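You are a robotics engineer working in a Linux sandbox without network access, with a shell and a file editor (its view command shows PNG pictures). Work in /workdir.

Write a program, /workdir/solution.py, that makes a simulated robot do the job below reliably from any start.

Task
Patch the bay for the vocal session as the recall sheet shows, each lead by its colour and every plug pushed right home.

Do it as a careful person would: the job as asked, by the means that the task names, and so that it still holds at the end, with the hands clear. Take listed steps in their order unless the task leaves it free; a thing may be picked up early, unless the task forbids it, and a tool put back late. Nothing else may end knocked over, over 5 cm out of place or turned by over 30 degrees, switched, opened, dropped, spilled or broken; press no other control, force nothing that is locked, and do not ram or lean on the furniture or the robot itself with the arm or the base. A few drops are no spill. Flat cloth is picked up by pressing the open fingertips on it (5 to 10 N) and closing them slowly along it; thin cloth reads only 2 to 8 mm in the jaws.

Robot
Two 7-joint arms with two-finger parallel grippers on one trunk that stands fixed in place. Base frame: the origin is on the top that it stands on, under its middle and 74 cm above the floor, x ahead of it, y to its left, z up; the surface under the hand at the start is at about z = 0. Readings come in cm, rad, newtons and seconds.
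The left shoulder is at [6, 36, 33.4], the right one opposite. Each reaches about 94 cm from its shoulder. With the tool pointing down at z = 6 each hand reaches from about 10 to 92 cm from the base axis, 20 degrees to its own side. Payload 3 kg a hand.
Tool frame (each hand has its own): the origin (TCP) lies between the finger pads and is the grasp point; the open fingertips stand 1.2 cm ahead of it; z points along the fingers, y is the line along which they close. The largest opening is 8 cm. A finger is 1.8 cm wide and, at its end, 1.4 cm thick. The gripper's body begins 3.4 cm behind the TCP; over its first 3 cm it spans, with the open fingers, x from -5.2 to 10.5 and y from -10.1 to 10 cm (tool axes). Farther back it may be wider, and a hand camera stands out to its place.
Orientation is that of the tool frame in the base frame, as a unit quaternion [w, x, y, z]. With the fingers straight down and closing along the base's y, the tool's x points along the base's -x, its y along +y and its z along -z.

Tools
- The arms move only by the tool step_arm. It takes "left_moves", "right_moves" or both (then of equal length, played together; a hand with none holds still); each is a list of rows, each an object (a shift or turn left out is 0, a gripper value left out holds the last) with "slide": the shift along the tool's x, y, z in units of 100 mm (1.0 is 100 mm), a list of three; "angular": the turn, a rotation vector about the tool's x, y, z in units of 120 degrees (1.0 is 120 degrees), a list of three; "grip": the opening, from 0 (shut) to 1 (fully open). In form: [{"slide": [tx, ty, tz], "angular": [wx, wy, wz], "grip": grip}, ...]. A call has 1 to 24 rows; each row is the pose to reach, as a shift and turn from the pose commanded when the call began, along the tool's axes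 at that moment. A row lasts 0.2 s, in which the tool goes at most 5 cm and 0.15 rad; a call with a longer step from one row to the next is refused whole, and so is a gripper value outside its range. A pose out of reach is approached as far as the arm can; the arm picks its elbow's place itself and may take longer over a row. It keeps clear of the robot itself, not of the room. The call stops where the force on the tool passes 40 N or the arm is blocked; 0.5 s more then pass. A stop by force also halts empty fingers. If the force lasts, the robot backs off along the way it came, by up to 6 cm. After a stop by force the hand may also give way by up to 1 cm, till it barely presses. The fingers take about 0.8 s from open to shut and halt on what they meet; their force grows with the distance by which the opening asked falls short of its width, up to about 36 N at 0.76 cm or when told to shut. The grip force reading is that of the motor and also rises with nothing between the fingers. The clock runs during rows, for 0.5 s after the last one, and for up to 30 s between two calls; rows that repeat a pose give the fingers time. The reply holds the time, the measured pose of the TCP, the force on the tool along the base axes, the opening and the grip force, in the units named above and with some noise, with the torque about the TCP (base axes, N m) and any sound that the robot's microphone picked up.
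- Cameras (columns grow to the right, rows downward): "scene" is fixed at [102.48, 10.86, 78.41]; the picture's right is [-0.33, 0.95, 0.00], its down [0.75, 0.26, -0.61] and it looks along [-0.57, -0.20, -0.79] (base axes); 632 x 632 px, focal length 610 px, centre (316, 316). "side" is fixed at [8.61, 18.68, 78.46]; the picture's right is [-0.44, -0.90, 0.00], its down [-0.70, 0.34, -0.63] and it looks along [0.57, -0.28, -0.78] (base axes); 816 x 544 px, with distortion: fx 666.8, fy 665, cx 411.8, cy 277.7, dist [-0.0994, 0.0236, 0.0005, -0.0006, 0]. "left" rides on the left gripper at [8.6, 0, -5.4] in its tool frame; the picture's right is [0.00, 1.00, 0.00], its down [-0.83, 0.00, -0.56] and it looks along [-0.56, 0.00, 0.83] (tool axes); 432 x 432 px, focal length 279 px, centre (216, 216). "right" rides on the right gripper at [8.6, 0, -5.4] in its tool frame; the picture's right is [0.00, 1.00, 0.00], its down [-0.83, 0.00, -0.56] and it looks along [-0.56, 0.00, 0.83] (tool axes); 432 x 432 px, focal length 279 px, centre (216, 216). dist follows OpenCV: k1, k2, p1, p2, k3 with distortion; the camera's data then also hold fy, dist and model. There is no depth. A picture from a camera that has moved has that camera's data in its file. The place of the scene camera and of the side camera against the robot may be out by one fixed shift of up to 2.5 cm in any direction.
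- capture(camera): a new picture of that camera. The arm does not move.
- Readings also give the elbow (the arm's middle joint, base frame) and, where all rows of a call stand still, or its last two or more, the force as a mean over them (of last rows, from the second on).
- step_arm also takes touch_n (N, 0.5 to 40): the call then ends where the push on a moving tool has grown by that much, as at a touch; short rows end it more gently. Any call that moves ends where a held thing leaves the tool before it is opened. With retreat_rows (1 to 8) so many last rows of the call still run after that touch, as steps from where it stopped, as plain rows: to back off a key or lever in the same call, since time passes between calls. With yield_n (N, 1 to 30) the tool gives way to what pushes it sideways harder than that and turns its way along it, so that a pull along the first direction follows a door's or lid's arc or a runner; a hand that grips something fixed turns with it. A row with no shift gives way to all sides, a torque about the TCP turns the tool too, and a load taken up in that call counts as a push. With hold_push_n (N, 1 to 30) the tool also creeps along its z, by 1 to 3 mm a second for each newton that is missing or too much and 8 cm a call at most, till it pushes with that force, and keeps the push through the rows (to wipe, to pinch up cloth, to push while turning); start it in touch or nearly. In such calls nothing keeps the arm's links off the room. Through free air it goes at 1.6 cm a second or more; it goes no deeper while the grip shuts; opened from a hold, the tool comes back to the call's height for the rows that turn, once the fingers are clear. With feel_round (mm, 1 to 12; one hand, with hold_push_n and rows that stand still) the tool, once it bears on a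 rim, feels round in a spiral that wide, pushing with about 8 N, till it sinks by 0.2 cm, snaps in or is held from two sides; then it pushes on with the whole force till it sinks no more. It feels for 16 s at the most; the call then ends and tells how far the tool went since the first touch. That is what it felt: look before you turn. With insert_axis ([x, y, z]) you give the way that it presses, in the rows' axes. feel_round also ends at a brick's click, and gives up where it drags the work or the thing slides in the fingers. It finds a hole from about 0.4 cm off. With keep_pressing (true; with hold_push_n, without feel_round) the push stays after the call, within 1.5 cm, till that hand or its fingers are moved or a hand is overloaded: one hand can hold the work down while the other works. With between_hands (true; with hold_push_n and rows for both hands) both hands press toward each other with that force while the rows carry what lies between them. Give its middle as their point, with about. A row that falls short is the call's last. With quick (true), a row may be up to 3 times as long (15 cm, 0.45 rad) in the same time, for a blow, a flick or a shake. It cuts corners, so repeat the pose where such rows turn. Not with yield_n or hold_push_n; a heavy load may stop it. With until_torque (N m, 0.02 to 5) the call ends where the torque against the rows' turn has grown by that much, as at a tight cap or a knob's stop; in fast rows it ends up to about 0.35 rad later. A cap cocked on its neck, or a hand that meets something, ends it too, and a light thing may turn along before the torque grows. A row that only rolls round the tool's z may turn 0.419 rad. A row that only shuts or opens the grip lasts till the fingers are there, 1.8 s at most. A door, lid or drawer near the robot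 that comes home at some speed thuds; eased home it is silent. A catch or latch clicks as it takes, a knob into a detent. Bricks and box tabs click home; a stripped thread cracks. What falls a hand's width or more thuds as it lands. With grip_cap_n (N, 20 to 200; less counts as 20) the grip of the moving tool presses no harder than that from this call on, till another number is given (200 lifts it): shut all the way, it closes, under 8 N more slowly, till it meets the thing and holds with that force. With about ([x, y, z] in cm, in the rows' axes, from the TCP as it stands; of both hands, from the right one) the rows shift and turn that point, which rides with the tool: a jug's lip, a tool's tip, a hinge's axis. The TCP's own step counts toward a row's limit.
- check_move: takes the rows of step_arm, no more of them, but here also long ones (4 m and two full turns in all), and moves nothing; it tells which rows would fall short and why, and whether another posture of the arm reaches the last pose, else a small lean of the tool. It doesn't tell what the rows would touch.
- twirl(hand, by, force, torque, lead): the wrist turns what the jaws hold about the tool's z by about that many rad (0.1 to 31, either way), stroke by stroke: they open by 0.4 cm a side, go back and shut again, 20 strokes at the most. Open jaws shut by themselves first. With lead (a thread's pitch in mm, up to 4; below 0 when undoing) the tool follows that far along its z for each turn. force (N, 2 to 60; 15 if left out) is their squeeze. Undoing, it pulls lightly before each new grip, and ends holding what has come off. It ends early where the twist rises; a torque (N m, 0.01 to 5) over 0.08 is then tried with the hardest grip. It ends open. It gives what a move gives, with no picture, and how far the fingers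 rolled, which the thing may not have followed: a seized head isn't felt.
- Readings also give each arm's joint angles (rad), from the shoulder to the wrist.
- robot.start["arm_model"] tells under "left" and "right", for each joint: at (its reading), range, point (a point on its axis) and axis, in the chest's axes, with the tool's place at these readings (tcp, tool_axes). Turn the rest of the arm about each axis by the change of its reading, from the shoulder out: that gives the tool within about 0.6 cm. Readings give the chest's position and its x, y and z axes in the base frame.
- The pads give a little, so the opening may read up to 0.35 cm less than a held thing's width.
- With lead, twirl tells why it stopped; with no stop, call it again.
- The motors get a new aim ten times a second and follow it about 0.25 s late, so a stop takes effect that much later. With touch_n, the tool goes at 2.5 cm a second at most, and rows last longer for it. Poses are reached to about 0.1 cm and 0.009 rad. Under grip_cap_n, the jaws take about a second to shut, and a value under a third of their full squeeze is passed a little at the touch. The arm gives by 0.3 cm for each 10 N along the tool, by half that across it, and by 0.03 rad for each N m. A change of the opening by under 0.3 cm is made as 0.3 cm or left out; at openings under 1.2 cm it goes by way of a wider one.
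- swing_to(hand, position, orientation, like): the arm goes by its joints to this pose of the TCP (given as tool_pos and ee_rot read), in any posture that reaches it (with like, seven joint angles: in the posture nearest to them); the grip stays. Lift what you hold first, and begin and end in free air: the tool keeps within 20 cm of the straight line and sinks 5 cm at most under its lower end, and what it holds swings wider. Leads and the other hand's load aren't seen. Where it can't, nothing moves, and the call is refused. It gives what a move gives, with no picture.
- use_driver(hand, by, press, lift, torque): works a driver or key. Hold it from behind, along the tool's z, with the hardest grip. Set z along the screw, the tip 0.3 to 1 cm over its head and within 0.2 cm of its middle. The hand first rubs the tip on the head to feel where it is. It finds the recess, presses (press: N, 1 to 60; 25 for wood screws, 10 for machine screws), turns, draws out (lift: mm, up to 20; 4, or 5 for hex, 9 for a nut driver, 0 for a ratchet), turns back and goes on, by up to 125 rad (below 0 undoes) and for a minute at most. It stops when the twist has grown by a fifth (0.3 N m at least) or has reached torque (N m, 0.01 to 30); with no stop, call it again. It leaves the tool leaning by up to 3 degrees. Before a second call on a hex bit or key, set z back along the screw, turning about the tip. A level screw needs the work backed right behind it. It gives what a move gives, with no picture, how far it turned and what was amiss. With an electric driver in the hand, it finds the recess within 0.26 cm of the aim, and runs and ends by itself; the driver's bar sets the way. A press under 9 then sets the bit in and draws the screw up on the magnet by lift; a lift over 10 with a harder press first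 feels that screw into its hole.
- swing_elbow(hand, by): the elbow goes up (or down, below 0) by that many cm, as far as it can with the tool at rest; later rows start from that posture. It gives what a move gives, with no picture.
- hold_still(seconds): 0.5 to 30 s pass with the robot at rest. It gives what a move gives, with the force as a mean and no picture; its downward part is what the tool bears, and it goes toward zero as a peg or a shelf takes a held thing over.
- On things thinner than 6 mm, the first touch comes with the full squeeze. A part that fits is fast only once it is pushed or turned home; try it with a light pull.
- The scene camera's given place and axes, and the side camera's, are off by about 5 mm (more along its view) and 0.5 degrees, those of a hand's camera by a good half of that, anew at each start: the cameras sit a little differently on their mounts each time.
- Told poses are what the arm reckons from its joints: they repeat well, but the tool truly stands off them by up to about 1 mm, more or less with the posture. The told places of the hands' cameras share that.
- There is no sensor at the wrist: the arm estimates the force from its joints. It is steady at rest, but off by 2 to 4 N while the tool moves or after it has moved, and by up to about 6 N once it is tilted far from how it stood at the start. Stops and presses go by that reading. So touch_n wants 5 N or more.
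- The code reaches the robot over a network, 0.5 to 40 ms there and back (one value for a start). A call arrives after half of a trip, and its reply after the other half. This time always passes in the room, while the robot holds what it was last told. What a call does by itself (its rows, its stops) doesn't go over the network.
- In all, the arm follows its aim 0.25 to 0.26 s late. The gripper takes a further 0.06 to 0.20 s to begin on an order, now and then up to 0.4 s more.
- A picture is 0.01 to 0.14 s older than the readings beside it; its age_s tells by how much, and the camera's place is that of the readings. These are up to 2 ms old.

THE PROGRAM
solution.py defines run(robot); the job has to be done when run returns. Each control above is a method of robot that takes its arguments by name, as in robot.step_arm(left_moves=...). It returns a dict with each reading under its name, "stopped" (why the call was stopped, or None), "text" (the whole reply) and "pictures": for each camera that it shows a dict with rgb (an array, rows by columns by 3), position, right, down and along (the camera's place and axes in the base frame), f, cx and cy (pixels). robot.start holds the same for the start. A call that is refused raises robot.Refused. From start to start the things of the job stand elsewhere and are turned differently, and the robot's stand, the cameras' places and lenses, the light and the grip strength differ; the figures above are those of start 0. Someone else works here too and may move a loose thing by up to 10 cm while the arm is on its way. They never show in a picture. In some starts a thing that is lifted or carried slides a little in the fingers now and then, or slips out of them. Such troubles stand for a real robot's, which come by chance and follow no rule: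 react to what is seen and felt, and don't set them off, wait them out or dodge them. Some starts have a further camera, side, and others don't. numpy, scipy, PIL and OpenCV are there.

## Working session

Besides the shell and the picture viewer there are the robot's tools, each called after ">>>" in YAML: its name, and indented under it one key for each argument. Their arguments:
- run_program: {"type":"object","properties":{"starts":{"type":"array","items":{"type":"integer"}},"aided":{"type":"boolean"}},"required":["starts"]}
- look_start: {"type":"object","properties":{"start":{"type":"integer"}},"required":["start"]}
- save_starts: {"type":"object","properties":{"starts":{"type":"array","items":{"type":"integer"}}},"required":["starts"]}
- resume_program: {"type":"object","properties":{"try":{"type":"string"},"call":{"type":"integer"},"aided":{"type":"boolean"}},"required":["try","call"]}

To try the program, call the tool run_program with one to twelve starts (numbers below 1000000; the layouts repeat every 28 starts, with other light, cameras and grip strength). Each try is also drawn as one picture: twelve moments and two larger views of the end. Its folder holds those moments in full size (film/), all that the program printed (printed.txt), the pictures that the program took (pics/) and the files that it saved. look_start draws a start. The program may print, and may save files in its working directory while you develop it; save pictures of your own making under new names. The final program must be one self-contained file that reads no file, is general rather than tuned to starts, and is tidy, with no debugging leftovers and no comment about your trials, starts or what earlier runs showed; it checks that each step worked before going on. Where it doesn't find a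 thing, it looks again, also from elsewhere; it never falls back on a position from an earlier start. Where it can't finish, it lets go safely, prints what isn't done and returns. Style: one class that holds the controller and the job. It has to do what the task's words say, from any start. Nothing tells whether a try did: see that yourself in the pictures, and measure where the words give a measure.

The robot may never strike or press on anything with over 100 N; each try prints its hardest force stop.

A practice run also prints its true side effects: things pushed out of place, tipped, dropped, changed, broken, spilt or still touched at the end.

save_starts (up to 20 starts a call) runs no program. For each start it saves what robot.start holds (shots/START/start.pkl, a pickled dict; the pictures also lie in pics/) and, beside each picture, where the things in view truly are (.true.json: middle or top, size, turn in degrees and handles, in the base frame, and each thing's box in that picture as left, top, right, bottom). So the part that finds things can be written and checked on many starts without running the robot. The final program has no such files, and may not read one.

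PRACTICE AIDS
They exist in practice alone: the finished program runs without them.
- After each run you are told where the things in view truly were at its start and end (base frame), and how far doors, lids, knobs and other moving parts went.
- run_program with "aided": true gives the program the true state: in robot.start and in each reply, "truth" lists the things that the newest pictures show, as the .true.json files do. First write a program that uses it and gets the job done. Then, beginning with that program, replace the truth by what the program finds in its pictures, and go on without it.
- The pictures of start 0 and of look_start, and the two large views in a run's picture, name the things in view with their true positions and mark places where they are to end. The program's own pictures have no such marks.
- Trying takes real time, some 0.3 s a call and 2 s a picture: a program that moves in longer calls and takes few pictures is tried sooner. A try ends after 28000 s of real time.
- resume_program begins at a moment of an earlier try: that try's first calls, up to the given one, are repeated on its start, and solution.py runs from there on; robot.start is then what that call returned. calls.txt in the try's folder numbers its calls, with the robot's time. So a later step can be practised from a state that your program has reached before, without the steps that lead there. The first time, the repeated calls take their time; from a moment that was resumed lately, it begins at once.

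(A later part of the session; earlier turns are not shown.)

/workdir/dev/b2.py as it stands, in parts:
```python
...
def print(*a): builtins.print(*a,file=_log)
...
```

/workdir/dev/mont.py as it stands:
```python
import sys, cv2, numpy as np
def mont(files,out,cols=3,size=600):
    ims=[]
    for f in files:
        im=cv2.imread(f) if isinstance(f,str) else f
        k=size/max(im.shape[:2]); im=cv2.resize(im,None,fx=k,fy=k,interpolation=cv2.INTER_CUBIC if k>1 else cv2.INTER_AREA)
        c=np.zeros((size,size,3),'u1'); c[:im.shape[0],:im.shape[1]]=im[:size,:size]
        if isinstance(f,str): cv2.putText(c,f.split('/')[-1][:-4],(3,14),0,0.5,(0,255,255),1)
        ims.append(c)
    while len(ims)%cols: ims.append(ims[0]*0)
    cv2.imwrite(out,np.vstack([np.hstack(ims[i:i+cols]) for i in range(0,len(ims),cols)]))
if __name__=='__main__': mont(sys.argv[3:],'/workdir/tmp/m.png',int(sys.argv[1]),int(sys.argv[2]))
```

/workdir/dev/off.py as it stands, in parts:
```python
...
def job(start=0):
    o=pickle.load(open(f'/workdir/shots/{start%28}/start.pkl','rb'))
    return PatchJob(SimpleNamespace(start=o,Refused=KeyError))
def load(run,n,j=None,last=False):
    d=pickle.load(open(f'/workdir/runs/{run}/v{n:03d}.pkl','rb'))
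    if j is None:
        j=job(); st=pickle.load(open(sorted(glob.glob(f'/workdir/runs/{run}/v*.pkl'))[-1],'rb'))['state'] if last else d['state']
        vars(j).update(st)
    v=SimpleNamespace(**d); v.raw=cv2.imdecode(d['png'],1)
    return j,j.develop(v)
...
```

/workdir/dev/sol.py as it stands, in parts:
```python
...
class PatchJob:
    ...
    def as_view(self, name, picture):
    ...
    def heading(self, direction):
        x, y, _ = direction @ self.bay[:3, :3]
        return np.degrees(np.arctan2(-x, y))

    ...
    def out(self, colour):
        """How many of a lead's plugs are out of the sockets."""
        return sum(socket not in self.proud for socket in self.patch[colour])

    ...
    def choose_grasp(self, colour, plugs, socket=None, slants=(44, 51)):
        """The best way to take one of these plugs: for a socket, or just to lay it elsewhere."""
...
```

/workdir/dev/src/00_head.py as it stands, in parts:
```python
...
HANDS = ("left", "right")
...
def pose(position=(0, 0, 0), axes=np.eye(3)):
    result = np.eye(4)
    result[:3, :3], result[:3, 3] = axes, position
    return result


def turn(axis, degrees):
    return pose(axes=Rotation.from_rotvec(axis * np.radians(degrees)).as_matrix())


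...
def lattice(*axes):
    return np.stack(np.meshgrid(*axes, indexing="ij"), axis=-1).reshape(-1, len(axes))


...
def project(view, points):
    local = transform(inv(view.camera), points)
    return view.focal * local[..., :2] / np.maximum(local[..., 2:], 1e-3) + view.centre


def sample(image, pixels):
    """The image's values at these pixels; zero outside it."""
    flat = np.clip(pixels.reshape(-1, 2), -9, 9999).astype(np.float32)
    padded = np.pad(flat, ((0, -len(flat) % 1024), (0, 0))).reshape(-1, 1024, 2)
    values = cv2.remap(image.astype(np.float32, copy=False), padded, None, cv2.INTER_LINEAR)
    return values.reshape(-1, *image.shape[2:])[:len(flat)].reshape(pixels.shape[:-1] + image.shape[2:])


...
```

```bash
cd /workdir/dev; cat src/90_tail.py src/30_plugs.py
```

```text
    # ---------------------------------------------------------------- the job

    def prepare(self):
        for hand in HANDS:
            self.move_freely(hand, self.shifted(hand, max(0, 40 - self.aim[hand][2, 3]) * Z), opening=8)
        for hand in HANDS:
            self.park(hand)
        for name in sorted(set(self.grey) - set(HANDS)):
            self.call("capture", camera=name)
            self.bay = self.spot_bay([self.as_view(name, self.readings["pictures"][name])])
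            if self.bay is not None:
                break
        self.sheet = self.bay @ pose([0, -6, -BAY_HEIGHT]) @ turn(Z, 180) @ turn(X, SHEET_SLOPE)
        self.calibrate("left")
        self.read_sheet()
        self.calibrate("right")

    def locate(self, colour):
        """Finds a lead's loose plugs: where they should be, else anywhere."""
        if self.out(colour) < 2:
            x = np.mean([SOCKETS[socket][0] for socket in self.patch[colour]])
            return (self.find(colour, transform(self.bay, np.array([x, 7, -1])), 12, 9)
                    or self.find(colour, transform(self.bay, np.array([x, -2, 1])), 16, 10))
        for _ in range(2):
            if self.loose[colour] and self.find(colour, middle(self.loose[colour][0]), 9, 2):
                return self.loose[colour]
            self.survey([colour])
        raise RuntimeError("the lead was not found")

    def reseat(self, colour, socket):
        """Pushes home a plug that stands out of its socket; failing that, it counts as jammed."""
        self.jammed.add(socket)
        grasp = self.choose_grasp(colour, [self.seated_plug(socket)], slants=(STEEP, 42))
        if grasp is None:
            raise RuntimeError("no hand can push its plug home")
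        held = self.pick(colour, grasp)
        self.push(grasp.hand, 30, 3)
        self.drive_home(grasp.hand, held, socket, SimpleNamespace(heading=self.heading(grasp.side), staged=False))
        self.jammed.remove(socket)
        self.release(colour, grasp.hand)

    def plug_in(self, colour, grasp):
        """Takes a plug, which may be in its socket already, and puts it home."""
        held = self.pick(colour, grasp)
        self.proud.pop(grasp.socket, None)
        self.lift(grasp, self.out(colour) < 2)
        held, seat = self.carry(colour, grasp.hand, held, grasp.socket)
        self.insert(grasp.hand, held, grasp.socket, seat)
        self.release(colour, grasp.hand)

    def replug(self, colour, socket):
        """Draws a plug out and high up and sets it in anew, so that its lead falls differently."""
        self.jammed.discard(socket)
        grasp = self.choose_grasp(colour, [self.seated_plug(socket)], socket)
        if grasp is None:
            raise RuntimeError("no hand can draw its plug out")
        self.plug_in(colour, grasp)

    def advance(self, colour):
        """Takes the next step that a lead needs; after setbacks it tries the other ways in turn."""
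        rear, front = self.patch[colour]
        for socket in (front, rear):
            if self.proud.get(socket):
                return self.replug(colour, socket) if socket in self.jammed else self.reseat(colour, socket)
        socket, other = (rear, front) if front in self.proud else (front, rear)
        plugs, setbacks = self.locate(colour), self.setbacks[colour] % 4
        grasp = self.choose_grasp(colour, plugs, socket) if other in self.proud else self.choose_first(colour, plugs)
        if grasp and setbacks < 2 and (grasp.cost < 28 or colour in self.relaid or other in self.proud):
            return self.plug_in(colour, grasp)
        self.relaid.add(colour)
        grasp = setbacks < 3 and self.choose_grasp(colour, plugs, slants=(90, 70, 110, 45))
        if grasp:
            return self.relay(colour, grasp)
        return self.replug(colour, other) if other in self.proud else self.make_room(colour, plugs)

    def unfinished(self):
        """The leads still to do; short spans come first, so that the longer ones arch over them."""
        def span(colour):
            (_, rear), (_, front) = self.patch[colour]
            return abs(rear - front), rear

        return [colour for colour in sorted(self.patch, key=span)
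                if any(self.proud.get(socket) != 0 for socket in self.patch[colour])]

    def attempt(self, step, *arguments):
        """Takes a step and tells whether it worked; if not, it lets go and backs off."""
        try:
            step(*arguments)
            return True
        except (RuntimeError, LookupError) as trouble:
            print(f"Setback: {trouble}")
            self.recover()
            return False

    def patch_leads(self):
        """Works on each lead until it is home; one that gives trouble waits till the others are done."""
        steps = dict.fromkeys(self.patch, 0)
        while self.unfinished():
            colour = min(self.unfinished(), key=lambda colour: steps[colour] // 6)
            if steps[colour] == STEPS:
                return
            steps[colour] += 1
            self.sounds = ""
            worked = self.attempt(self.advance, colour)
            self.setbacks[colour] = 0 if worked else self.setbacks[colour] + 1
            if not worked or "pop" in self.sounds or not self.unfinished():
                self.attempt(self.inspect)

    def work(self):
        if any(self.attempt(self.prepare) for _ in range(3)):
            self.attempt(self.survey, list(self.patch))
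            self.patch_leads()
        for hand in HANDS:
            self.attempt(self.park, hand)
        if not self.patch:
            print("Not done: the bay or its recall sheet could not be made out.")
        elif self.unfinished():
            print("Not done: these leads are not home:", ", ".join(self.unfinished()))
        else:
            print("Done: the bay is patched as the recall sheet shows.")


def run(robot):
    PatchJob(robot).work()
    # ---------------------------------------------------------------- seeing plugs

    @staticmethod
    def likeness(plugs, views, maps, margin=0.16):
        """How well each plug's outline fits the colour maps, compared this far in and outside."""
        total = 0
        for view, image in zip(views, maps):
            points, normals = outline(plugs, view.camera[:3, 3])
            inner = sample(image, project(view, points - margin * normals))
            outer = sample(image, project(view, points + margin * normals))
            body = (inner - outer)[:, METAL == 0].mean(axis=1)
            total = total + body - 0.25 * inner[:, METAL == 1].mean(axis=1)
        return total / len(views)

    @staticmethod
    def edginess(plugs, view, shades):
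        """How much of each plug's outline lies on edges of any colour."""
        points, normals = outline(plugs, view.camera[:3, 3])
        inner, outer = (sample(shades, project(view, points + way * normals)) for way in (-0.07, 0.07))
        return np.tanh(norm(inner - outer, axis=2) / 0.6).mean(axis=1)

    @staticmethod
    def varied(plug, values, up):
        """The plug shifted (sideways, up, along) and tilted (sideways, up) about its barrel."""
        up, side, along = frame(plug[0], plug[1], up)[:3, :3].T
        axis = unit(along + values[:, 3:5] @ [side, up])
        centre = middle(plug) + values[:, :3] @ [side, up, along]
        return np.stack([centre - BARREL / 2 * axis, axis], axis=1)

    def refine(self, plug, views, maps, fixed=None):
        """The best fitting plug near this one, and its fit; it does not move along `fixed`."""
        free, up = (1, X + Y + 1e-3 * Z) if fixed is None else (0, fixed)
        values, fit = self.climb(lambda values: self.likeness(self.varied(plug, values, up), views, maps),
                                 np.zeros(5), [0.2, 0.2 * free, 0.35, 0.14, 0.14 * free], rounds=9, count=150)
        return self.varied(plug, values[None], up)[0], fit

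    def search(self, colour, views, centre, extent, height=0):
        """Loose plugs of a colour round a place, flat on the table or anyhow up to a height."""
        scales = [pixels_per_cm(view, centre) for view in views]
        maps = [colour_map(view, colour, scale) * view.clear for view, scale in zip(views, scales)]
        steps = np.arange(-extent, extent, 0.3)
        places = lattice(centre[0] + steps, centre[1] + steps, BARREL_R + np.arange(0, height + 0.1, 0.35))
        blob = np.min([sample(blur(image, 0.4 * scale) - 0.6 * blur(image, 1.3 * scale), project(view, places))
                       for view, image, scale in zip(views, maps, scales)], axis=0)
        places = places[np.argsort(-blob)[:(blob > 0.25).sum()]]
        places = places[self.vacant(places, views)]
        places = places[np.sort(np.unique(np.round(places / 0.7), axis=0, return_index=True)[1])[:400]]
        turns = np.arange(130) * 2.4 if height else np.radians(np.arange(0, 360, 12))
        rise = np.linspace(-0.3, 1, 130) if height else 0 * turns
        axes = np.column_stack([np.sqrt(1 - rise ** 2) * np.cos(turns), np.sqrt(1 - rise ** 2) * np.sin(turns), rise])
        rough = []
        for place in places:
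            plugs = np.stack([place - BARREL / 2 * axes, axes], axis=1)
            fits = self.likeness(plugs, views, maps, 0.3) * (plugs[:, 0, 2] - SHAFT * rise > -1)
            rough.append((plugs[fits.argmax()], fits.max()))
        found = []
        for plug, _ in self.distinct(rough, 0.25)[:6]:
            for start in (plug, np.array([plug[0] + BARREL * plug[1], -plug[1]])):
                plug, fit = self.refine(start, views, maps, None if height else Z)
                if self.room_gap(plug[0] - SHAFT * plug[1]) > -0.6:
                    found.append((plug, fit))
        return self.distinct(found, 0.3)

    def vacant(self, places, views):
        """Which places could hold a loose plug's barrel and are in sight of all the views."""
        free = np.ones(len(places), bool)
        for view, share in itertools.product(views, np.linspace(0, 0.4, 9)):
            free &= self.room_gap(places + share * (view.camera[:3, 3] - places)) > 0
        for socket in self.proud:
            free &= norm(places - middle(self.seated_plug(socket)), axis=1) > 1.6
        return free

    @staticmethod
    def distinct(found, least):
        """The plugs that fit at least this well, best first and each only once."""
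        kept = []
        for plug, fit in sorted(found, key=lambda item: -item[1]):
            if fit > least and all(norm(middle(plug) - middle(other)) > 1.2 for other, _ in kept):
                kept.append((plug, fit))
        return kept

    def survey(self, colours):
        """Looks over the table from above and notes where the plugs of these colours lie."""
        found = {colour: [] for colour in colours}
        for place in ((0, 14), (19, 12), (-19, 12), (8, 26), (-12, 26), (24, -2), (-24, -2), (33, 16)):
            centre = transform(self.bay, np.array([*place, -BAY_HEIGHT]))
            missing = [colour for colour in colours if len(self.distinct(found[colour], 0.7)) < self.out(colour)]
            heading = self.random.uniform(0, 60)
            for view in self.views_of(centre, [(heading, 80, 32), (90, 60, 34)], 1 if missing else 0):
                for colour in missing:
                    found[colour] += self.search(colour, [view], centre, 22)
        for colour in colours:
            self.loose[colour] = [plug for plug, _ in self.distinct(found[colour], 0.5)[:self.out(colour)]]

    def find(self, colour, centre, extent, height):
        """Notes where a lead's loose plugs are, from pictures of a place from several sides."""
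        sides = [(35, 42, 20), (-30, 42, 20), (5, 65, 20), (85, 55, 22), (-80, 55, 22), (140, 65, 26)]
        views, found = [], []
        for side in sides:
            for view in self.views_of(centre, [side], 1):
                for earlier in views[-2:]:
                    found += self.search(colour, [earlier, view], centre, extent, height)
                views.append(view)
            if self.distinct(found, 0.85 - 0.07 * len(views)):
                break
        self.loose[colour] = [self.settled(plug) for plug, _ in self.distinct(found, 0.56)[:self.out(colour)]]
        return self.loose[colour]

    @staticmethod
    def settled(plug):
        """A plug that seems to lie on the table, laid exactly on it."""
        if abs(plug[1, 2]) > 0.25 or middle(plug)[2] > BARREL_R + 0.22:
            return plug
        return np.array([[*plug[0, :2], BARREL_R], unit(plug[1] * [1, 1, 0])])

    def confirm(self, colour, hand, plug, side):
        """The plug as seen from just before the grasp, coming from this side."""
        def score(values):
            plugs = self.varied(plug, values, side)
            edges = self.edginess(plugs, view, shades)
            return (edges + self.likeness(plugs, [view], maps)) / 2 if HUES[colour] else edges

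        view = self.look(hand)
        maps = [colour_map(view, colour, pixels_per_cm(view, plug[0]))]
        shades = np.log(blur(view.raw, 0.8) + 10)
        grid = lattice(np.arange(-0.8, 0.81, 0.08), [0], np.arange(-1, 1.1, 0.1), [-0.1, 0, 0.1], [0])
        values, fit = self.climb(score, grid[score(grid).argmax()], [0.06, 0, 0.1, 0.05, 0])
        if fit < 0.45:
            raise RuntimeError("the plug is no longer where it was seen")
        return self.varied(plug, values[None], side)[0]

    def held_plug(self, hand, held):
        """Measures anew how the plug sits in the tool frame, in case it has slid."""
        def score(values):
            doubt = np.log1p((values / [0.08, 0.1, 0.3, 0.02, 0.06]) ** 2) @ [0.02, 0.04, 0.03, 0.03, 0.05]
            return self.edginess(self.varied(expected, values, side), view, shades) - doubt

        view = self.look(hand)
        self.check_hold(hand)
        expected, side = moved(view.tool, held), view.tool[:3, :3] @ (X - Z)
        shades = np.log(blur(view.raw, 0.8) + 10)
        grid = lattice([0], np.arange(-0.4, 0.41, 0.2), np.arange(-1.5, 1.5, 0.08), [0], np.arange(-0.5, 0.51, 0.1))
        values, _ = self.climb(score, grid[score(grid).argmax()], [0.05, 0.15, 0.08, 0.015, 0.1])
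        return moved(inv(view.tool), self.varied(expected, values[None], side)[0])

    def seated_plug(self, socket, hand=None):
        return np.array([self.socket_place(socket, hand) + self.proud.get(socket, 0) * Z, Z])

    def seating(self, colour, socket, view):
        """How far a picture shows the plug to stand out of its socket, and how surely."""
        place = self.socket_place(socket, view.name)
        maps = [colour_map(view, colour, pixels_per_cm(view, place)) * view.clear]
        values = lattice([-0.1, 0, 0.1], [0], np.arange(-0.4, SHAFT - 0.4, 0.04), [0], [0])
        plugs = self.varied(np.array([place, Z]), values, view.camera[:3, 3] - place)
        fits = self.likeness(plugs, [view], maps, 0.08) + self.likeness(plugs, [view], maps, 0.2)
        return values[fits.argmax(), 2], fits.max() / 2

    def seen_empty(self, socket, view):
        """Whether a picture shows the socket's dark hole amid its bright nut."""
        ring = np.array([self.direction(heading) for heading in range(0, 360, 30)])
        mouth = self.socket_place(socket, view.name) - NUT * Z
        value = blur(view.raw.min(axis=2), 0.6) * view.clear + 10
        hole, nut = (sample(value, project(view, mouth + radius * ring)) for radius in (0.1, 0.5))
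        return nut.min() > 1.8 * hole.mean()

    def inspect(self):
        """Checks the plugs from several sides; one that snapped home is so unless it is seen not to be."""
        colours = {socket: colour for colour in self.patch for socket in self.patch[colour]}
        heights, empty = {socket: [] for socket in colours}, set()
        for side in ((20, 30, 24), (-20, 35, 24), (60, 35, 27), (0, 55, 25), (-100, 50, 27), (180, 70, 28),
                     (120, 45, 29)):
            unsure = [self.socket_place(socket) for socket in set(self.proud) - empty
                      if len(heights[socket]) < 2 or np.median(heights[socket]) > HOME]
            if unsure:
                for view in self.views_of(np.mean(unsure, axis=0) + Z, [side], 1):
                    for socket, colour in colours.items():
                        height, fit = self.seating(colour, socket, view)
                        if self.seen_empty(socket, view):
                            empty.add(socket)
                        elif fit > 0.5:
                            heights[socket].append(height)
        for socket, seen in heights.items():
            home = self.proud.get(socket) == 0
            if len(seen) >= 2 + (socket in empty):
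                if not home or min(seen) > HOME:
                    self.proud[socket] = max(np.median(seen), HOME)
            elif socket in empty or not (home or seen):
                self.proud.pop(socket, None)
        self.jammed &= set(self.proud)
```

```bash
cd /workdir/dev; cat src/20_look.py; cat dbg.py; cat lg.py; cat m.py; cat off.py; cat ed.py; cat p1.py
```

```text
    # ---------------------------------------------------------------- looking

    def as_view(self, name, picture):
        raw, focal = np.asarray(picture["rgb"]), np.array([picture["f"], picture.get("fy", picture["f"])])
        centre = np.array([picture["cx"], picture["cy"]]) - 0.5
        if "dist" in picture:
            matrix = np.array([[focal[0], 0, centre[0]], [0, focal[1], centre[1]], [0, 0, 1]])
            raw = cv2.undistort(raw, matrix, np.array(picture["dist"]))
        view = SimpleNamespace(name=name, raw=raw, focal=focal, centre=centre, told=camera_pose(picture))
        if name in HANDS:
            view.tool = pose(self.tool(name)[:3, 3], (view.told @ inv(self.mount[name]))[:3, :3])
            view.told, view.opening = view.tool @ self.mount[name], self.opening(name)
        return self.develop(view)

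    def develop(self, view):
        """Applies the camera's calibration and white balance, and masks the fingers out."""
        view.camera = view.told @ self.correction[view.name]
        view.rgb = (view.raw / self.grey[view.name]).astype(np.float32)
        view.clear = np.ones(view.raw.shape[:2], np.float32)
        if view.name in HANDS:
            for box in hand_boxes(view.opening)[:6]:
                corners = project(view, transform(view.tool, lattice(*box.T)))
                cv2.fillConvexPoly(view.clear, cv2.convexHull(corners.astype(np.int32)), 0)
        return view

    def look(self, hand):
        self.call("hold_still", seconds=0.5)
        self.call("capture", camera=hand)
        return self.as_view(hand, self.readings["pictures"][hand])

    def direction(self, heading, elevation=0):
        return (self.bay @ turn(Z, heading) @ turn(X, elevation))[:3, 1]

    def heading(self, direction):
        x, y, _ = direction @ self.bay[:3, :3]
        return np.degrees(np.arctan2(-x, y))

    def look_at(self, target, heading, elevation, distance, hands=HANDS, rolls=range(0, 360, 30)):
        """A picture of the target from about this side; roll 0 has the fingers below the camera."""
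        cameras, costs = [], []
        for aside, higher, farther, roll in itertools.product((0, -20, 20), (0, 15), (0, 6), rolls):
            away = self.direction(heading + aside, elevation + higher)
            camera = frame(target + (distance + farther) * away, -away, self.direction(heading + aside + 90))
            cameras.append(camera @ turn(Z, roll))
            costs.append(abs(aside) / 8 + higher / 5 + farther / 2)
        options = []
        for hand in hands:
            tools = np.array(cameras) @ inv(self.mount[hand])
            clear = self.hand_gap(tools, 8, CABLE_BOX if self.proud else BAY_BOX) > 2.5
            if clear.any():
                angles, cost = self.postures(hand, tools[clear])
                cost += np.array(costs)[clear] + 0.6 * norm(angles - self.joints(hand), axis=1)
                options.append((cost.min() + 3 * (hand in self.parked), hand, angles[cost.argmin()]))
        cost, hand, angles = min(options, key=lambda option: option[0], default=(np.inf, None, None))
        if not np.isfinite(cost):
            raise LookupError("no hand can look from there")
        self.travel(hand, angles)
        if self.opening(hand) < 7:
            self.set_fingers(hand, 8)
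        return self.look(hand)

    def views_of(self, target, sides, count, **options):
        """Pictures from the first so many of these sides that a hand can look from."""
        views = []
        for side in sides:
            if len(views) < count:
                try:
                    views.append(self.look_at(target, *side, **options))
                except LookupError:
                    continue
        return views

    # ---------------------------------------------------------------- the bay

    def spot_bay(self, views):
        """The bay's rough pose from its blue top; its front faces the robot's middle line."""
        xs, ys = np.arange(15, 95, 0.5), np.arange(-55, 55, 0.5)
        plane = lattice(xs, ys, [BAY_HEIGHT]).reshape(len(xs), len(ys), 3)
        patch = lattice(*[np.arange(-17, 17.1, 0.5)] * 2, [-3])
        best, found = 0.45, None
        for view in views:
            hue, saturation, _ = cv2.split(cv2.cvtColor(blur(view.rgb, 1), cv2.COLOR_RGB2HSV))
            blue = sample((abs(hue - 212) < 22) & (saturation > 0.42), project(view, plane))
            for yaw in range(-45, 46, 5):
                gap = box_gap(transform(turn(Z, -yaw), patch), BAY_BOX).reshape(69, 69)
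                rim = (gap > 0) & (gap < 2.5)
                fit = cv2.filter2D(blue, -1, (gap <= 0) / (gap <= 0).sum() - 0.4 * rim / rim.sum())
                if fit.max() > best:
                    centre = plane[np.unravel_index(fit.argmax(), fit.shape)]
                    best, found = fit.max(), pose(centre) @ turn(Z, yaw + 180 * (centre[1] > 0))
        return found

    def socket_pixels(self, view):
        """The sockets that a picture shows: their places on the bay and their pixels."""
        steps = np.arange(-20, 20, 0.08)
        plane = transform(self.bay, lattice(steps, steps, [0])).reshape(len(steps), len(steps), 3)
        value = sample(view.raw.max(axis=2) * view.clear, project(view, plane))
        ring = (abs(norm(lattice(*[np.arange(-7, 8)] * 2), axis=1) - 6.3) < 0.6).reshape(15, 15)
        around = cv2.erode(blur(value, 0.8), ring.astype(np.uint8))
        hole = np.log((around + 10) / (blur(value, 1.8) + 10))
        peaks = np.argwhere((hole == cv2.dilate(hole, disc(9))) & (hole > 0.15))
        spots = []
        for i, j in sorted(peaks, key=lambda peak: -hole[tuple(peak)])[:50]:
            near = np.s_[max(i - 6, 0):i + 7, max(j - 6, 0):j + 7]
            inside = norm(plane[near] - plane[i, j], axis=2) < 0.5
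            weight = ramp(value[near], around[i, j], (around[i, j] + value[near].min()) / 2) * inside + 1e-9
            spots.append(np.average(plane[near].reshape(-1, 3), axis=0, weights=weight.ravel()))
        spots, grid = np.reshape(spots, (-1, 3)), SOCKETS.reshape(-1, 3)
        best, found = 0, None
        for first, last in itertools.permutations(spots, 2):
            scale = norm(first - last) / norm(grid[0] - grid[7])
            if abs(scale - 1) < 0.12 and unit(first - last) @ self.bay[:3, 0] > 0.9:
                for row in (REAR, FRONT):
                    guess = transform(frame(first, Z, first - last), scale * (grid - SOCKETS[row, 0]))
                    apart = norm(guess[:, None] - spots, axis=2)
                    hit = apart.min(axis=1) < 0.4
                    score = ramp(apart.min(axis=1), 0.8, 0).sum()
                    if hit.sum() >= 11 and score > best:
                        best, found = score, (grid[hit], project(view, spots[apart.argmin(axis=1)[hit]]))
        return found

    def calibrate(self, hand):
        """Measures the bay's pose and the hand camera's true mount from the sockets."""
        seen = []
        under, over = (150, 180, 210), (-30, 0, 30)
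        for heading, elevation, distance, rolls in (
                (0, 75, 26, over), (50, 55, 25, over), (45, 45, 22, under), (0, 42, 21, under),
                (-25, 55, 23, under), (0, 60, 28, under), (20, 65, 30, over), (-20, 50, 28, over)):
            if len(seen) < 4:
                for view in self.views_of(self.bay[:3, 3], [(heading, elevation, distance)], 1,
                                          hands=[hand], rolls=rolls):
                    sockets = self.socket_pixels(view)
                    if sockets:
                        seen.append((view, *sockets))
        if len(seen) < 3:
            raise RuntimeError("the bay's sockets were not found")
        self.adjust(hand, seen)

    def adjust(self, hand, seen):
        def small(values):
            return pose(values[:3], Rotation.from_rotvec(values[3:6]).as_matrix())

        def bay_pose(values):
            return pose(values[6:9]) @ level @ turn(Z, values[9])

        def misfit(values):
            errors = [values[:6] / [0.4, 0.4, 0.8, 0.007, 0.007, 0.007], values[8:9] / 0.1]
            for view, places, pixels in seen:
                view.camera = view.told @ small(values)
                errors.append((project(view, transform(bay_pose(values), places)) - pixels).ravel())
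            return np.concatenate(errors)

        level = pose((BAY_HEIGHT - self.bay[2, 3]) * Z) @ self.bay
        fit = least_squares(misfit, np.zeros(10), loss="soft_l1", x_scale="jac")
        if np.median(abs(fit.fun)) > 1.5:
            raise RuntimeError("the pictures of the bay do not agree")
        self.correction[hand] = small(fit.x)
        self.bay = self.bay_for[hand] = bay_pose(fit.x)
        table = transform(self.bay, lattice(np.arange(-16, 16, 0.5), np.arange(8, 16, 0.5), [-BAY_HEIGHT]))
        shades = np.concatenate([sample(view.raw * view.clear[..., None], project(view, table))
                                 for view, _, _ in seen])
        self.grey[hand] = np.median(shades[shades.min(axis=1) > 0], axis=0)

    def socket_place(self, socket, hand=None):
        return transform(self.bay_for.get(hand, self.bay), SOCKETS[socket] + NUT * Z)

    # ---------------------------------------------------------------- the sheet

    def climb(self, score, mean, spread, rounds=10, count=200):
        """The values near the mean with the best score, by drawing ever closer round the best."""
        scatter = np.diag(np.square(spread))
        for _ in range(rounds):
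            values = self.random.multivariate_normal(mean, scatter, count)
            best = values[np.argsort(-score(values))[:count // 10]]
            scatter = 0.3 * scatter + 0.7 * np.cov(best.T)
            mean = best.mean(axis=0)
        return mean, score(mean[None])[0]

    def sheet_pose(self, view):
        """Fits the diagram's two rows of dots to the picture."""
        def poses(values):
            result = np.tile(np.eye(4), (len(values), 1, 1))
            result[:, :3, 3] = values[:, :3] - BAY_HEIGHT * Z
            result[:, :3, :3] = Rotation.from_euler("ZX", values[:, 3:] + [180, SHEET_SLOPE], True).as_matrix()
            return self.bay @ result

        def score(values):
            return sample(dots, project(view, transform(poses(values), DOTS.reshape(-1, 3)))).mean(axis=1)

        scale = pixels_per_cm(view, transform(self.bay, np.array([0, -20, 11])))
        ratio = against_ground(view, scale)
        marked = np.maximum(ramp(ratio.mean(axis=2), 0.03, 0.12), ramp(np.ptp(ratio, axis=2), 0.2, 0.5))
        dots = blur(marked, 0.45 * scale) - blur(marked, 1.3 * scale)
        grid = lattice(np.arange(-20, 20, 0.6), np.arange(-32, -4, 0.6), [0], np.arange(-36, 37, 2.5), [0])
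        rough = grid[score(grid).argmax()]
        column = np.append(transform(turn(Z, rough[3]), DOTS[0, 1] - DOTS[0, 0]), [0, 0])
        fine, fit = max((self.climb(score, rough + shift * column, [0.5, 0.5, 0.1, 2, 0.5]) for shift in (-1, 0, 1)),
                        key=lambda result: result[1])
        return poses(fine[None])[0] if fit > 0.3 else None

    def read_sheet(self):
        """Finds the sheet and reads off which two sockets each coloured line joins."""
        diagram = transform(self.bay, np.array([0, -20, 10]))
        for side in ((0, 35, 42), (15, 45, 42), (-15, 35, 46), (30, 40, 50)):
            for view in self.views_of(diagram, [side], 1, hands=self.bay_for, rolls=(0, 90, 180, 270)):
                sheet = self.sheet_pose(view)
                patch = {} if sheet is None else self.lines_on(view, sheet)
                if len({socket for ends in patch.values() for socket in ends}) == 2 * len(HUES):
                    self.sheet, self.patch = sheet, patch
                    return
        raise RuntimeError("the recall sheet could not be read")

    @staticmethod
    def lines_on(view, sheet):
        dots = transform(sheet, DOTS)
        share = np.linspace(0, 1, 30)[:, None]
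        lines = dots[REAR][:, None, None] * (1 - share) + dots[FRONT][None, :, None] * share
        patch = {}
        for colour in HUES:
            drawn = sample(colour_map(view, colour, pixels_per_cm(view, dots[0, 4])), project(view, lines)).mean(axis=2)
            rear, front = np.unravel_index(drawn.argmax(), drawn.shape)
            if drawn.max() > 0.5:
                patch[colour] = ((REAR, int(rear)), (FRONT, int(front)))
        return patch



# ======================= development harness
import pickle, time, traceback, builtins
np.set_printoptions(precision=2, suppress=True, linewidth=200)
_log = open("log.txt", "w", buffering=1)
def log(*a): builtins.print(*a, file=_log)
class Proxy:
    def __init__(s, r): s.r = r; s.start = r.start; s.Refused = r.Refused; s.n = 0; s.truth = None
    def __getattr__(s, name):
        def f(**kw):
            try: o = getattr(s.r, name)(**kw)
            except s.Refused as e:
                log('   REFUSED', name, e); raise
            s.n += 1; s.truth = o.get('truth')
            h = kw.get('hand') or ('left' if 'left_moves' in kw else 'right' if 'right_moves' in kw else None)
            if h:
                st = (o['stopped'] or '').split(';')[0].split('): ')[-1].replace('it sank and bears again, or is held from two sides', 'sank').replace('the force on the tool passed its limit', 'FORCE').split('(')[0][:70]
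                extra = ' '.join(fmt(v) if 'went' in k else f'{k}={v}' for k, v in o.items() if 'sound' in k or 'heard' in k or 'went' in k)
                loud = st or extra or norm(o[h + '_contact_force']) > 9
                log((' * ' if loud else '   ') + '#%d' % s.n, name[:2], h[0], fmt(o[h + '_tool_pos']), 'F%.0f' % norm(o[h + '_contact_force']), 'w%.2f' % o[h + '_gripper_width'],
                    st, extra, '| t%.0f' % o['time_s'], np.round(o[h + '_joint angles'], 1).tolist())
            return o
        return f
def fmt(v):
    if isinstance(v, np.ndarray): return str(np.round(v[:3, 2:].T if v.shape == (4, 4) else v, 2).tolist()).replace(' ', '') if v.size <= 16 else 'arr'
    if isinstance(v, SimpleNamespace):
        if hasattr(v, 'raw'): return 'v%d' % v.n
        if hasattr(v, 'hold'): return 'G(%s s%.0f c%.0f/%.0f at%s side%s)' % (v.hand[0], np.degrees(np.arccos(v.hold[2, 2])), v.cost, v.crowding, fmt(v.plug[0].round(1)), fmt(v.side.round(1)))
        return 'S(h%.0f c%.0f%s)' % (v.heading, getattr(v, 'cost', 0), ' staged' * bool(v.staged))
    if isinstance(v, (list, tuple)): return '(' + ','.join(fmt(x) for x in v) + ')'
    if isinstance(v, dict): return '{' + ' '.join(f'{fmt(k)}:{fmt(x)}' for k, x in v.items()) + '}'
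    if isinstance(v, (float, np.floating)): return '%.2f' % v
    return str(v)
def state(j): return {k: getattr(j, k) for k in ('arms', 'grey', 'correction', 'mount', 'bay', 'bay_for', 'sheet', 'patch', 'proud', 'loose', 'parked', 'aim')}
def true_plugs(j, colour):
    return ' '.join('%.1f,%.1f,%.1f/%d' % (*t['centre'], t.get('tilt')) for t in j.robot.truth or [] if t['name'] == f'{colour} jack plug')
def held_str(h): return 'p%.0f(%.2f,%.2f,%.2f)' % (np.degrees(np.arctan2(-h[1][0], -h[1][2])), *h[0])
def trace(name, before=False):
    if not hasattr(PatchJob, name): return
    static = isinstance(PatchJob.__dict__[name], staticmethod); g = getattr(PatchJob, name)
    def f(self, *a, **k):
        c = next((x for x in a if isinstance(x, str) and x in HUES), None)
        if name == 'advance': self.colour = c
        if name == 'held_plug': c = self.colour
        if name == 'reach': log('< reach', fmt(a[1]), getattr(a[1], 'socket', ''))
        if before:
            log('>', name, c or '', '#%d' % self.robot.n, 'v%d' % (self.nv + 1))
            pickle.dump(state(self), open('s%03d.pkl' % self.robot.n, 'wb'))
        try: r = g(*a, **k) if static else g(self, *a, **k)
        except Exception as e:
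            if not hasattr(e, 'told'): log('! ', name, 'failed:', str(e)[:110] if type(e) in (RuntimeError, LookupError) else traceback.format_exc())
            e.told = 1; raise
        T = 'TRUE ' + true_plugs(self, c) if c and self.robot.truth else ''
        if name == 'held_plug': log('< held v%d' % self.nv, held_str(a[1]), '->', held_str(r), T)
        elif name == 'confirm': log(('< ' if abs(r - a[2]).max() > 0.25 else '   ') + 'confirm v%d' % self.nv, 'moved', fmt(r - a[2]))
        elif name == 'inspect': log('< inspect v%d' % self.nv, ' '.join('%s:%.2f' % ('12345678ABCDEFGH'[8 * s[0] + s[1]], p) for s, p in sorted(self.proud.items())), 'TRUE off:', ' '.join('%s%.1f' % (t['name'][0], t['centre'][2] - 5.4) for t in self.robot.truth or [] if 'plug' in t['name'] and t['centre'][2] > 2 and t['centre'][2] != 5.4))
        elif name in ('search', 'seating', 'choose_seat', 'choose_grasp'): log('  ', name, fmt(a), '->', fmt(r))
        elif name == 'carry': log('< carry', fmt(r[1]))
        elif r is not None and name != 'reach': log('<', name, fmt(r), T if name == 'find' else '')
        return r
    setattr(PatchJob, name, f)
_as_view = PatchJob.as_view
def as_view(self, name, picture):
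    v = _as_view(self, name, picture); v.n = self.nv = getattr(self, 'nv', -1) + 1
    d = {k: x for k, x in vars(v).items() if k not in ('raw', 'rgb', 'clear')}
    d['png'] = cv2.imencode('.png', v.raw)[1]; d['truth'] = self.robot.truth; d['state'] = state(self)
    pickle.dump(d, open('v%03d.pkl' % v.n, 'wb')); log('   view v%d' % v.n, name)
    return v
PatchJob.as_view = as_view
_adjust = PatchJob.adjust
def adjust(self, hand, seen):
    _adjust(self, hand, seen); c = self.correction[hand]
    log('calib', hand, [len(s[1]) for s in seen], c[:3, 3], np.degrees(rotation_vector(c)), 'bay', self.bay[:3, 3], np.degrees(rotation_vector(self.bay))[2].round(2), 'grey', self.grey[hand])
PatchJob.adjust = adjust
for n in ('spot_bay', 'sheet_pose', 'search', 'held_plug', 'seating', 'confirm', 'choose_grasp', 'choose_seat', 'choose_spot', 'carry', 'find', 'inspect', 'insert', 'release', 'reach'): trace(n)
for n in ('advance', 'recover', 'relay', 'survey', 'reseat', 'replug', 'make_room'): trace(n, True)
_look_at = PatchJob.look_at
def look_at(self, *a, **k):
    try: return _look_at(self, *a, **k)
    except (RuntimeError, LookupError) as e:
        log('!  look_at', fmt(a), e); raise
PatchJob.look_at = look_at
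def run(robot):
    t = time.time(); j = PatchJob(Proxy(robot))
    try: j.work()
    except Exception: log(traceback.format_exc())
    log('END', fmt(j.proud), '%.0fs' % (time.time() - t))
import sys,re
# usage: lg.py RUN starts,comma [colour initials | odd]
run,starts,what=sys.argv[1],sys.argv[2].split(','),(sys.argv[3:]+['odd'])[0]
for s in starts:
    print('==',s); steps=[[]]
    for l in open(f'/workdir/runs/{run}_start{s}/log.txt'):
        if l.startswith('   '): continue
        l=l.split('|')[0].rstrip().replace('-0.0,','0,').replace('0.0,','0,').replace('the force on the tool changed by as much as was asked','TOUCH').replace('heard=','')
        l=re.sub(r'(\d\d\.\d)\d',r'\1',l).replace(' side[0,0,1.0]','')
        if l.startswith('> advance'): steps.append([])
        steps[-1].append(l[:170])
    for st in steps:
        t='\n'.join(st)
        if what=='odd':
            ok=len(re.findall(r'^ \* ',t,re.M))<=1 and t.count('\n> ')<=(st is steps[0]) and '! ' not in t and ('snap' in t or st is steps[0])
            if not ok: print(t)
        elif st is not steps[0] and st[0][10] in what: print(t)
from off import *
ims=[]
for a in sys.argv[3:]:
    if 'start' in a: run=a; continue
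    lo,hi=(a.split('-')+[a])[:2]
    for n in range(int(lo),int(hi)+1):
        v=load(run,n)[1]; ims.append(show(v,gain=min(2,130/np.median(v.raw))))
mont(ims,'/workdir/tmp/m.png',int(sys.argv[1]),int(sys.argv[2]))
import pickle, glob, time, sys
from sol import *
from mont import mont
np.set_printoptions(precision=2, suppress=True, linewidth=200)
def job(start=0):
    o=pickle.load(open(f'/workdir/shots/{start%28}/start.pkl','rb'))
    return PatchJob(SimpleNamespace(start=o,Refused=KeyError))
def load(run,n,j=None,last=False):
    d=pickle.load(open(f'/workdir/runs/{run}/v{n:03d}.pkl','rb'))
    if j is None:
        j=job(); st=pickle.load(open(sorted(glob.glob(f'/workdir/runs/{run}/v*.pkl'))[-1],'rb'))['state'] if last else d['state']
        vars(j).update(st)
    v=SimpleNamespace(**d); v.raw=cv2.imdecode(d['png'],1)
    return j,j.develop(v)
def show(v,plugs=(),k=2,gain=None,img=None):
    im=v.raw[:,:,::-1] if img is None else cv2.cvtColor((np.clip(img,0,1)*255).astype('u1'),cv2.COLOR_GRAY2BGR)
    im=cv2.resize(im,None,fx=k,fy=k,interpolation=cv2.INTER_CUBIC)
    if gain: im=cv2.convertScaleAbs(im,alpha=gain)
    for p in plugs:
        for uv in project(v,outline(np.array(p)[None],v.camera[:3,3])[0][0]): cv2.circle(im,tuple(int(x) for x in (uv+.5)*k),1,(255,0,255),-1)
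    cv2.putText(im,'v%d %s'%(v.n,v.name),(3,22),0,.8,(0,255,255),2)
    return im
def truth(v,colour):
    return [t for t in v.truth or [] if t['name']==colour+' jack plug']
if __name__=='__main__':
    run=sys.argv[1]; ims=[]
    for a in sys.argv[4:]:
        lo,hi=(a.split('-')+[a])[:2]
        for n in range(int(lo),int(hi)+1):
            v=load(run,n)[1]; ims.append(show(v,gain=min(1.6,150/np.median(v.raw))))
    mont(ims,'/workdir/tmp/m.png',int(sys.argv[2]),int(sys.argv[3]))
H='src/00_head.py'; M='src/10_motion.py'; L='src/20_look.py'; P='src/30_plugs.py'; N='src/40_plan.py'; D='src/50_hands.py'; T='src/90_tail.py'
import re
def sub(f,a,b):
    s=open(f).read(); assert s.count(a)==1,(f,a,s.count(a)); open(f,'w').write(s.replace(a,b))
def method(f,name,new):
    """replace a method (without its decorator) by new text"""
    s=open(f).read(); m=re.search(r'^    def %s\(.*?(?=^    def |^    @|^    # ---|^\S|\Z)'%name,s,re.S|re.M); assert m,(f,name)
    open(f,'w').write(s[:m.start()]+(new.strip('\n')+'\n\n' if new.strip() else '')+s[m.end():])
from off import *
import json
for s in map(int,sys.argv[1:]):
    j=job(s); j.bay=pose([52,-21,5])
    th={tuple(t['centre']):t for f in glob.glob(f'../shots/{s}/pics/000_s*.true.json') for t in json.load(open(f))['things'] if 'plug' in t['name']}.values()
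    y=-26 if s in(3,4,21) else -21
    j.bay=pose([52,y,5]); j.bay_for={h:j.bay for h in HANDS}; j.sheet=j.bay@pose([0,-14 if s%2 else -9.5,-5])@turn(Z,180)@turn(X,60)
    j.patch=dict(red=((0,1),(1,0)),orange=((0,4),(1,6)),yellow=((0,2),(1,2)),green=((0,0),(1,3)),purple=((0,3),(1,1)),white=((0,7),(1,5)))
    for t in th:
        ax=turn(Z,t['yaw']-180)[:3,1]; j.loose[t['name'].split()[0]].append(np.array([np.array([*t['centre'][:2],.69])-.4*ax,ax]))
    j.loose['white']=[np.array([[x,9,.69],Y]) for x in (64,68)]
    out=[];t0=time.time()
    for c in j.unfinished():
        r,f=j.patch[c]; first=f
        if j.loose[c] and (c in('yellow','red') or s<2):
            g=j.choose_first(c,j.loose[c]); k=''
            if g is None or g.cost>28:
                g=j.choose_grasp(c,j.loose[c],slants=(90,70,110,45)); k='RELAY'; j.loose[c]=[]
                if g: sp=j.choose_spot(c,g)@inv(g.hold); out.append('->%s/%.0f'%(sp[:2,3].round(),j.heading(-sp[:3,2])))
            else: first=g.socket; k='%s%d@%.0f'%('RF'[first[0]],g.heading,g.plug[0,0]-np.mean([p[0,0] for p in j.loose[c]]))
            out.append(f'{c[0]}{k}:'+(f'{g.hand[0]}{np.degrees(np.arccos(g.hold[2,2])):.0f}/{g.cost:.0f}' if g else 'NONE')+('%s/%.0f'%(g.plug[0,:2].round(),j.heading(g.plug[1])) if g else ''))
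        j.loose[c]=[]; j.proud[f]=0; j.proud[r]=0
    print(s,y,*out,'%.0fs'%(time.time()-t0),flush=True)
```

View /workdir/start0/pics/000_scene.png

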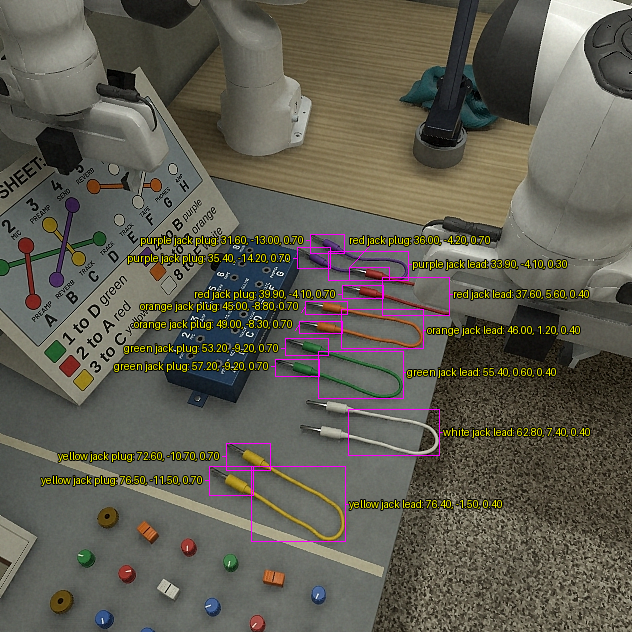

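```bash
cd /workdir/dev; cat > p2.py <<'E'
from off import *
import json
from multiprocessing import Pool
def setup(s):
    j=job(s)
    th={tuple(t['centre']):t for f in glob.glob(f'../shots/{s}/pics/000_s*.true.json') for t in json.load(open(f))['things'] if 'plug' in t['name']}.values()
    y=-26 if s in(3,4,21) else -21
    j.bay=pose([52,y,5]); j.bay_for={h:j.bay for h in HANDS}; j.sheet=j.bay@pose([0,-14 if s%2 else -9.5,-5])@turn(Z,180)@turn(X,60)
    j.patch=dict(red=((0,1),(1,0)),orange=((0,4),(1,6)),yellow=((0,2),(1,2)),green=((0,0),(1,3)),purple=((0,3),(1,1)),white=((0,7),(1,5)))
    for t in th:
        ax=turn(Z,t['yaw']-180)[:3,1]; j.loose[t['name'].split()[0]].append(np.array([np.array([*t['centre'][:2],.69])-.4*ax,ax]))
    return j
def one(s):
    j=setup(s); out=[]
    for c in ('yellow','red'):
        o=[]
        if not j.loose[c]: continue
        for sl in (44,51,58,65,72,80):
            best=[]
            for sock in j.patch[c]:
                g=j.choose_grasp(c,j.loose[c],sock,slants=[sl])
                best.append('-' if g is None else '%s%d:%.0f'%(g.hand[0],g.heading,g.cost))
            o.append('/'.join(best))
        out.append(c[0]+'%s%.0f '%(j.loose[c][0][0,:2].round(),j.heading(j.loose[c][0][1]))+' '.join(o))
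        for k in j.patch[c]: j.proud[k]=0
        j.loose[c]=[]
    return '%d '%s+'\n   '.join(out)
if __name__=='__main__':
    for r in Pool(4).map(one,list(map(int,sys.argv[1:]))): print(r)
E
nproc; export OMP_NUM_THREADS=1; time python3 p2.py 0 1 2 3 4 6 11 12 13 16 22 23
```

```text
2
0 y[ 76. -12.]-11 -/l0:4 -/l0:4 -/l-20:6 -/l-20:8 -/- -/-
   r[40. -4.]2 r-90:3/l0:2 r-90:4/l0:2 r-100:7/l0:2 -/l0:4 -/- -/-
1 y[ 79. -22.]27 r-80:3/r0:4 r-90:3/r0:4 -/r0:6 -/r-5:24 -/- -/-
   r[ 34. -19.]-18 -/- -/- -/- -/- -/- -/-
2 y[ 79. -15.]-19 -/- -/- -/- -/- -/- -/-
   r[ 31. -19.]-17 r-90:5/l0:3 r-90:4/l0:1 r-100:8/l0:2 -/l0:6 -/- -/-
3 y[ 76. -18.]-27 -/- -/- -/- -/r-25:10 -/- -/-
   r[ 33. -26.]-16 -/- -/- -/- -/- -/- -/-
4 y[ 77. -10.]33 r-80:3/l0:2 r-90:3/l0:3 -/r10:6 -/l15:8 -/- -/-
   r[38. -5.]136 -/l0:2 -/l0:2 r-90:9/l-10:3 -/l-10:5 -/- -/-
6 y[79. -5.]-8 -/l0:4 -/l0:3 -/l-20:5 -/l-25:8 -/- -/-
   r[ 32. -18.]31 r-90:4/r-10:7 r-90:5/- r-100:8/- -/- -/- -/-
11 y[ 76. -19.]25 -/- -/- -/- -/- -/- -/-
   r[40. -7.]2 r-90:3/l0:2 r-100:3/l0:1 r-110:4/l0:1 -/l0:4 -/- -/-
12 y[ 77. -14.]-17 -/- -/- -/- -/- -/- -/-
   r[39. -9.]-11 r-90:3/l0:2 r-90:4/l0:1 r-100:7/l0:1 -/l0:4 -/- -/-
13 y[79. -8.]-36 -/- -/- -/- -/- -/- -/-
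   r[40. -6.]11 r-90:9/l0:7 r-100:9/l0:7 r-110:10/l0:7 -/l0:11 -/- -/-
16 y[ 81. -19.]-2 -/- -/- -/r-20:8 -/r-20:11 -/- -/-
   r[ 30. -21.]-32 -/- r-90:4/l0:1 r-100:8/l0:1 -/l0:5 -/- -/-
22 y[80. -6.]3 -/l0:3 -/l0:3 -/l-20:5 -/l-25:8 -/- -/-
   r[ 32. -21.]-19 -/- -/- -/- -/- -/- -/-
23 y[ 74. -17.]25 -/- -/- -/- -/- -/- -/-
   r[42. -3.]4 r-90:3/l0:2 r-100:3/l0:2 r-110:4/l0:1 -/l0:5 -/- -/-
real	0m26.579s
user	0m49.584s
sys	0m2.083s
```

```bash
cd /workdir/dev; cat > p3.py <<'E'
from off import *
from p2 import setup
def top(j,s,k=7):
    xs,ys=np.arange(92,18,-1/k),np.arange(-34,16,1/k)
    pl=lattice(ys,xs,[0.5])[:,[1,0,2]].reshape(len(ys),len(xs),3)
    v=j.as_view('scene',j.robot.start['pictures']['scene'])
    im=np.ascontiguousarray(sample(v.raw,project(v,pl))[:,:,::-1]); im=np.clip(im*120/np.median(im),0,255).astype('u1')
    cv2.putText(im,str(s),(3,22),0,.8,(0,255,255),2)
    return im,lambda p:(int((92-p[0])*k),int((p[1]+34)*k))
if __name__=='__main__':
    ims=[]
    for s in map(int,sys.argv[1:]):
        j=setup(s); im,px=top(j,s)
        for c in j.loose:
            for p in j.loose[c]: cv2.line(im,px(p[0]-3*p[1]),px(p[0]+3.8*p[1]),(0,0,0),1)
        ims.append(im)
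    mont(ims,'/workdir/tmp/m.png',3,520)
E
cat mont.py; python3 p3.py 1 2 3 4 11 12 13 16 18 19 20 22 23 24 25
```

```text
import sys, cv2, numpy as np
def mont(files,out,cols=3,size=600):
    ims=[]
    for f in files:
        im=cv2.imread(f) if isinstance(f,str) else f
        k=size/max(im.shape[:2]); im=cv2.resize(im,None,fx=k,fy=k,interpolation=cv2.INTER_CUBIC if k>1 else cv2.INTER_AREA)
        c=np.zeros((size,size,3),'u1'); c[:im.shape[0],:im.shape[1]]=im[:size,:size]
        if isinstance(f,str): cv2.putText(c,f.split('/')[-1][:-4],(3,14),0,0.5,(0,255,255),1)
        ims.append(c)
    while len(ims)%cols: ims.append(ims[0]*0)
    cv2.imwrite(out,np.vstack([np.hstack(ims[i:i+cols]) for i in range(0,len(ims),cols)]))
if __name__=='__main__': mont(sys.argv[3:],'/workdir/tmp/m.png',int(sys.argv[1]),int(sys.argv[2]))
```

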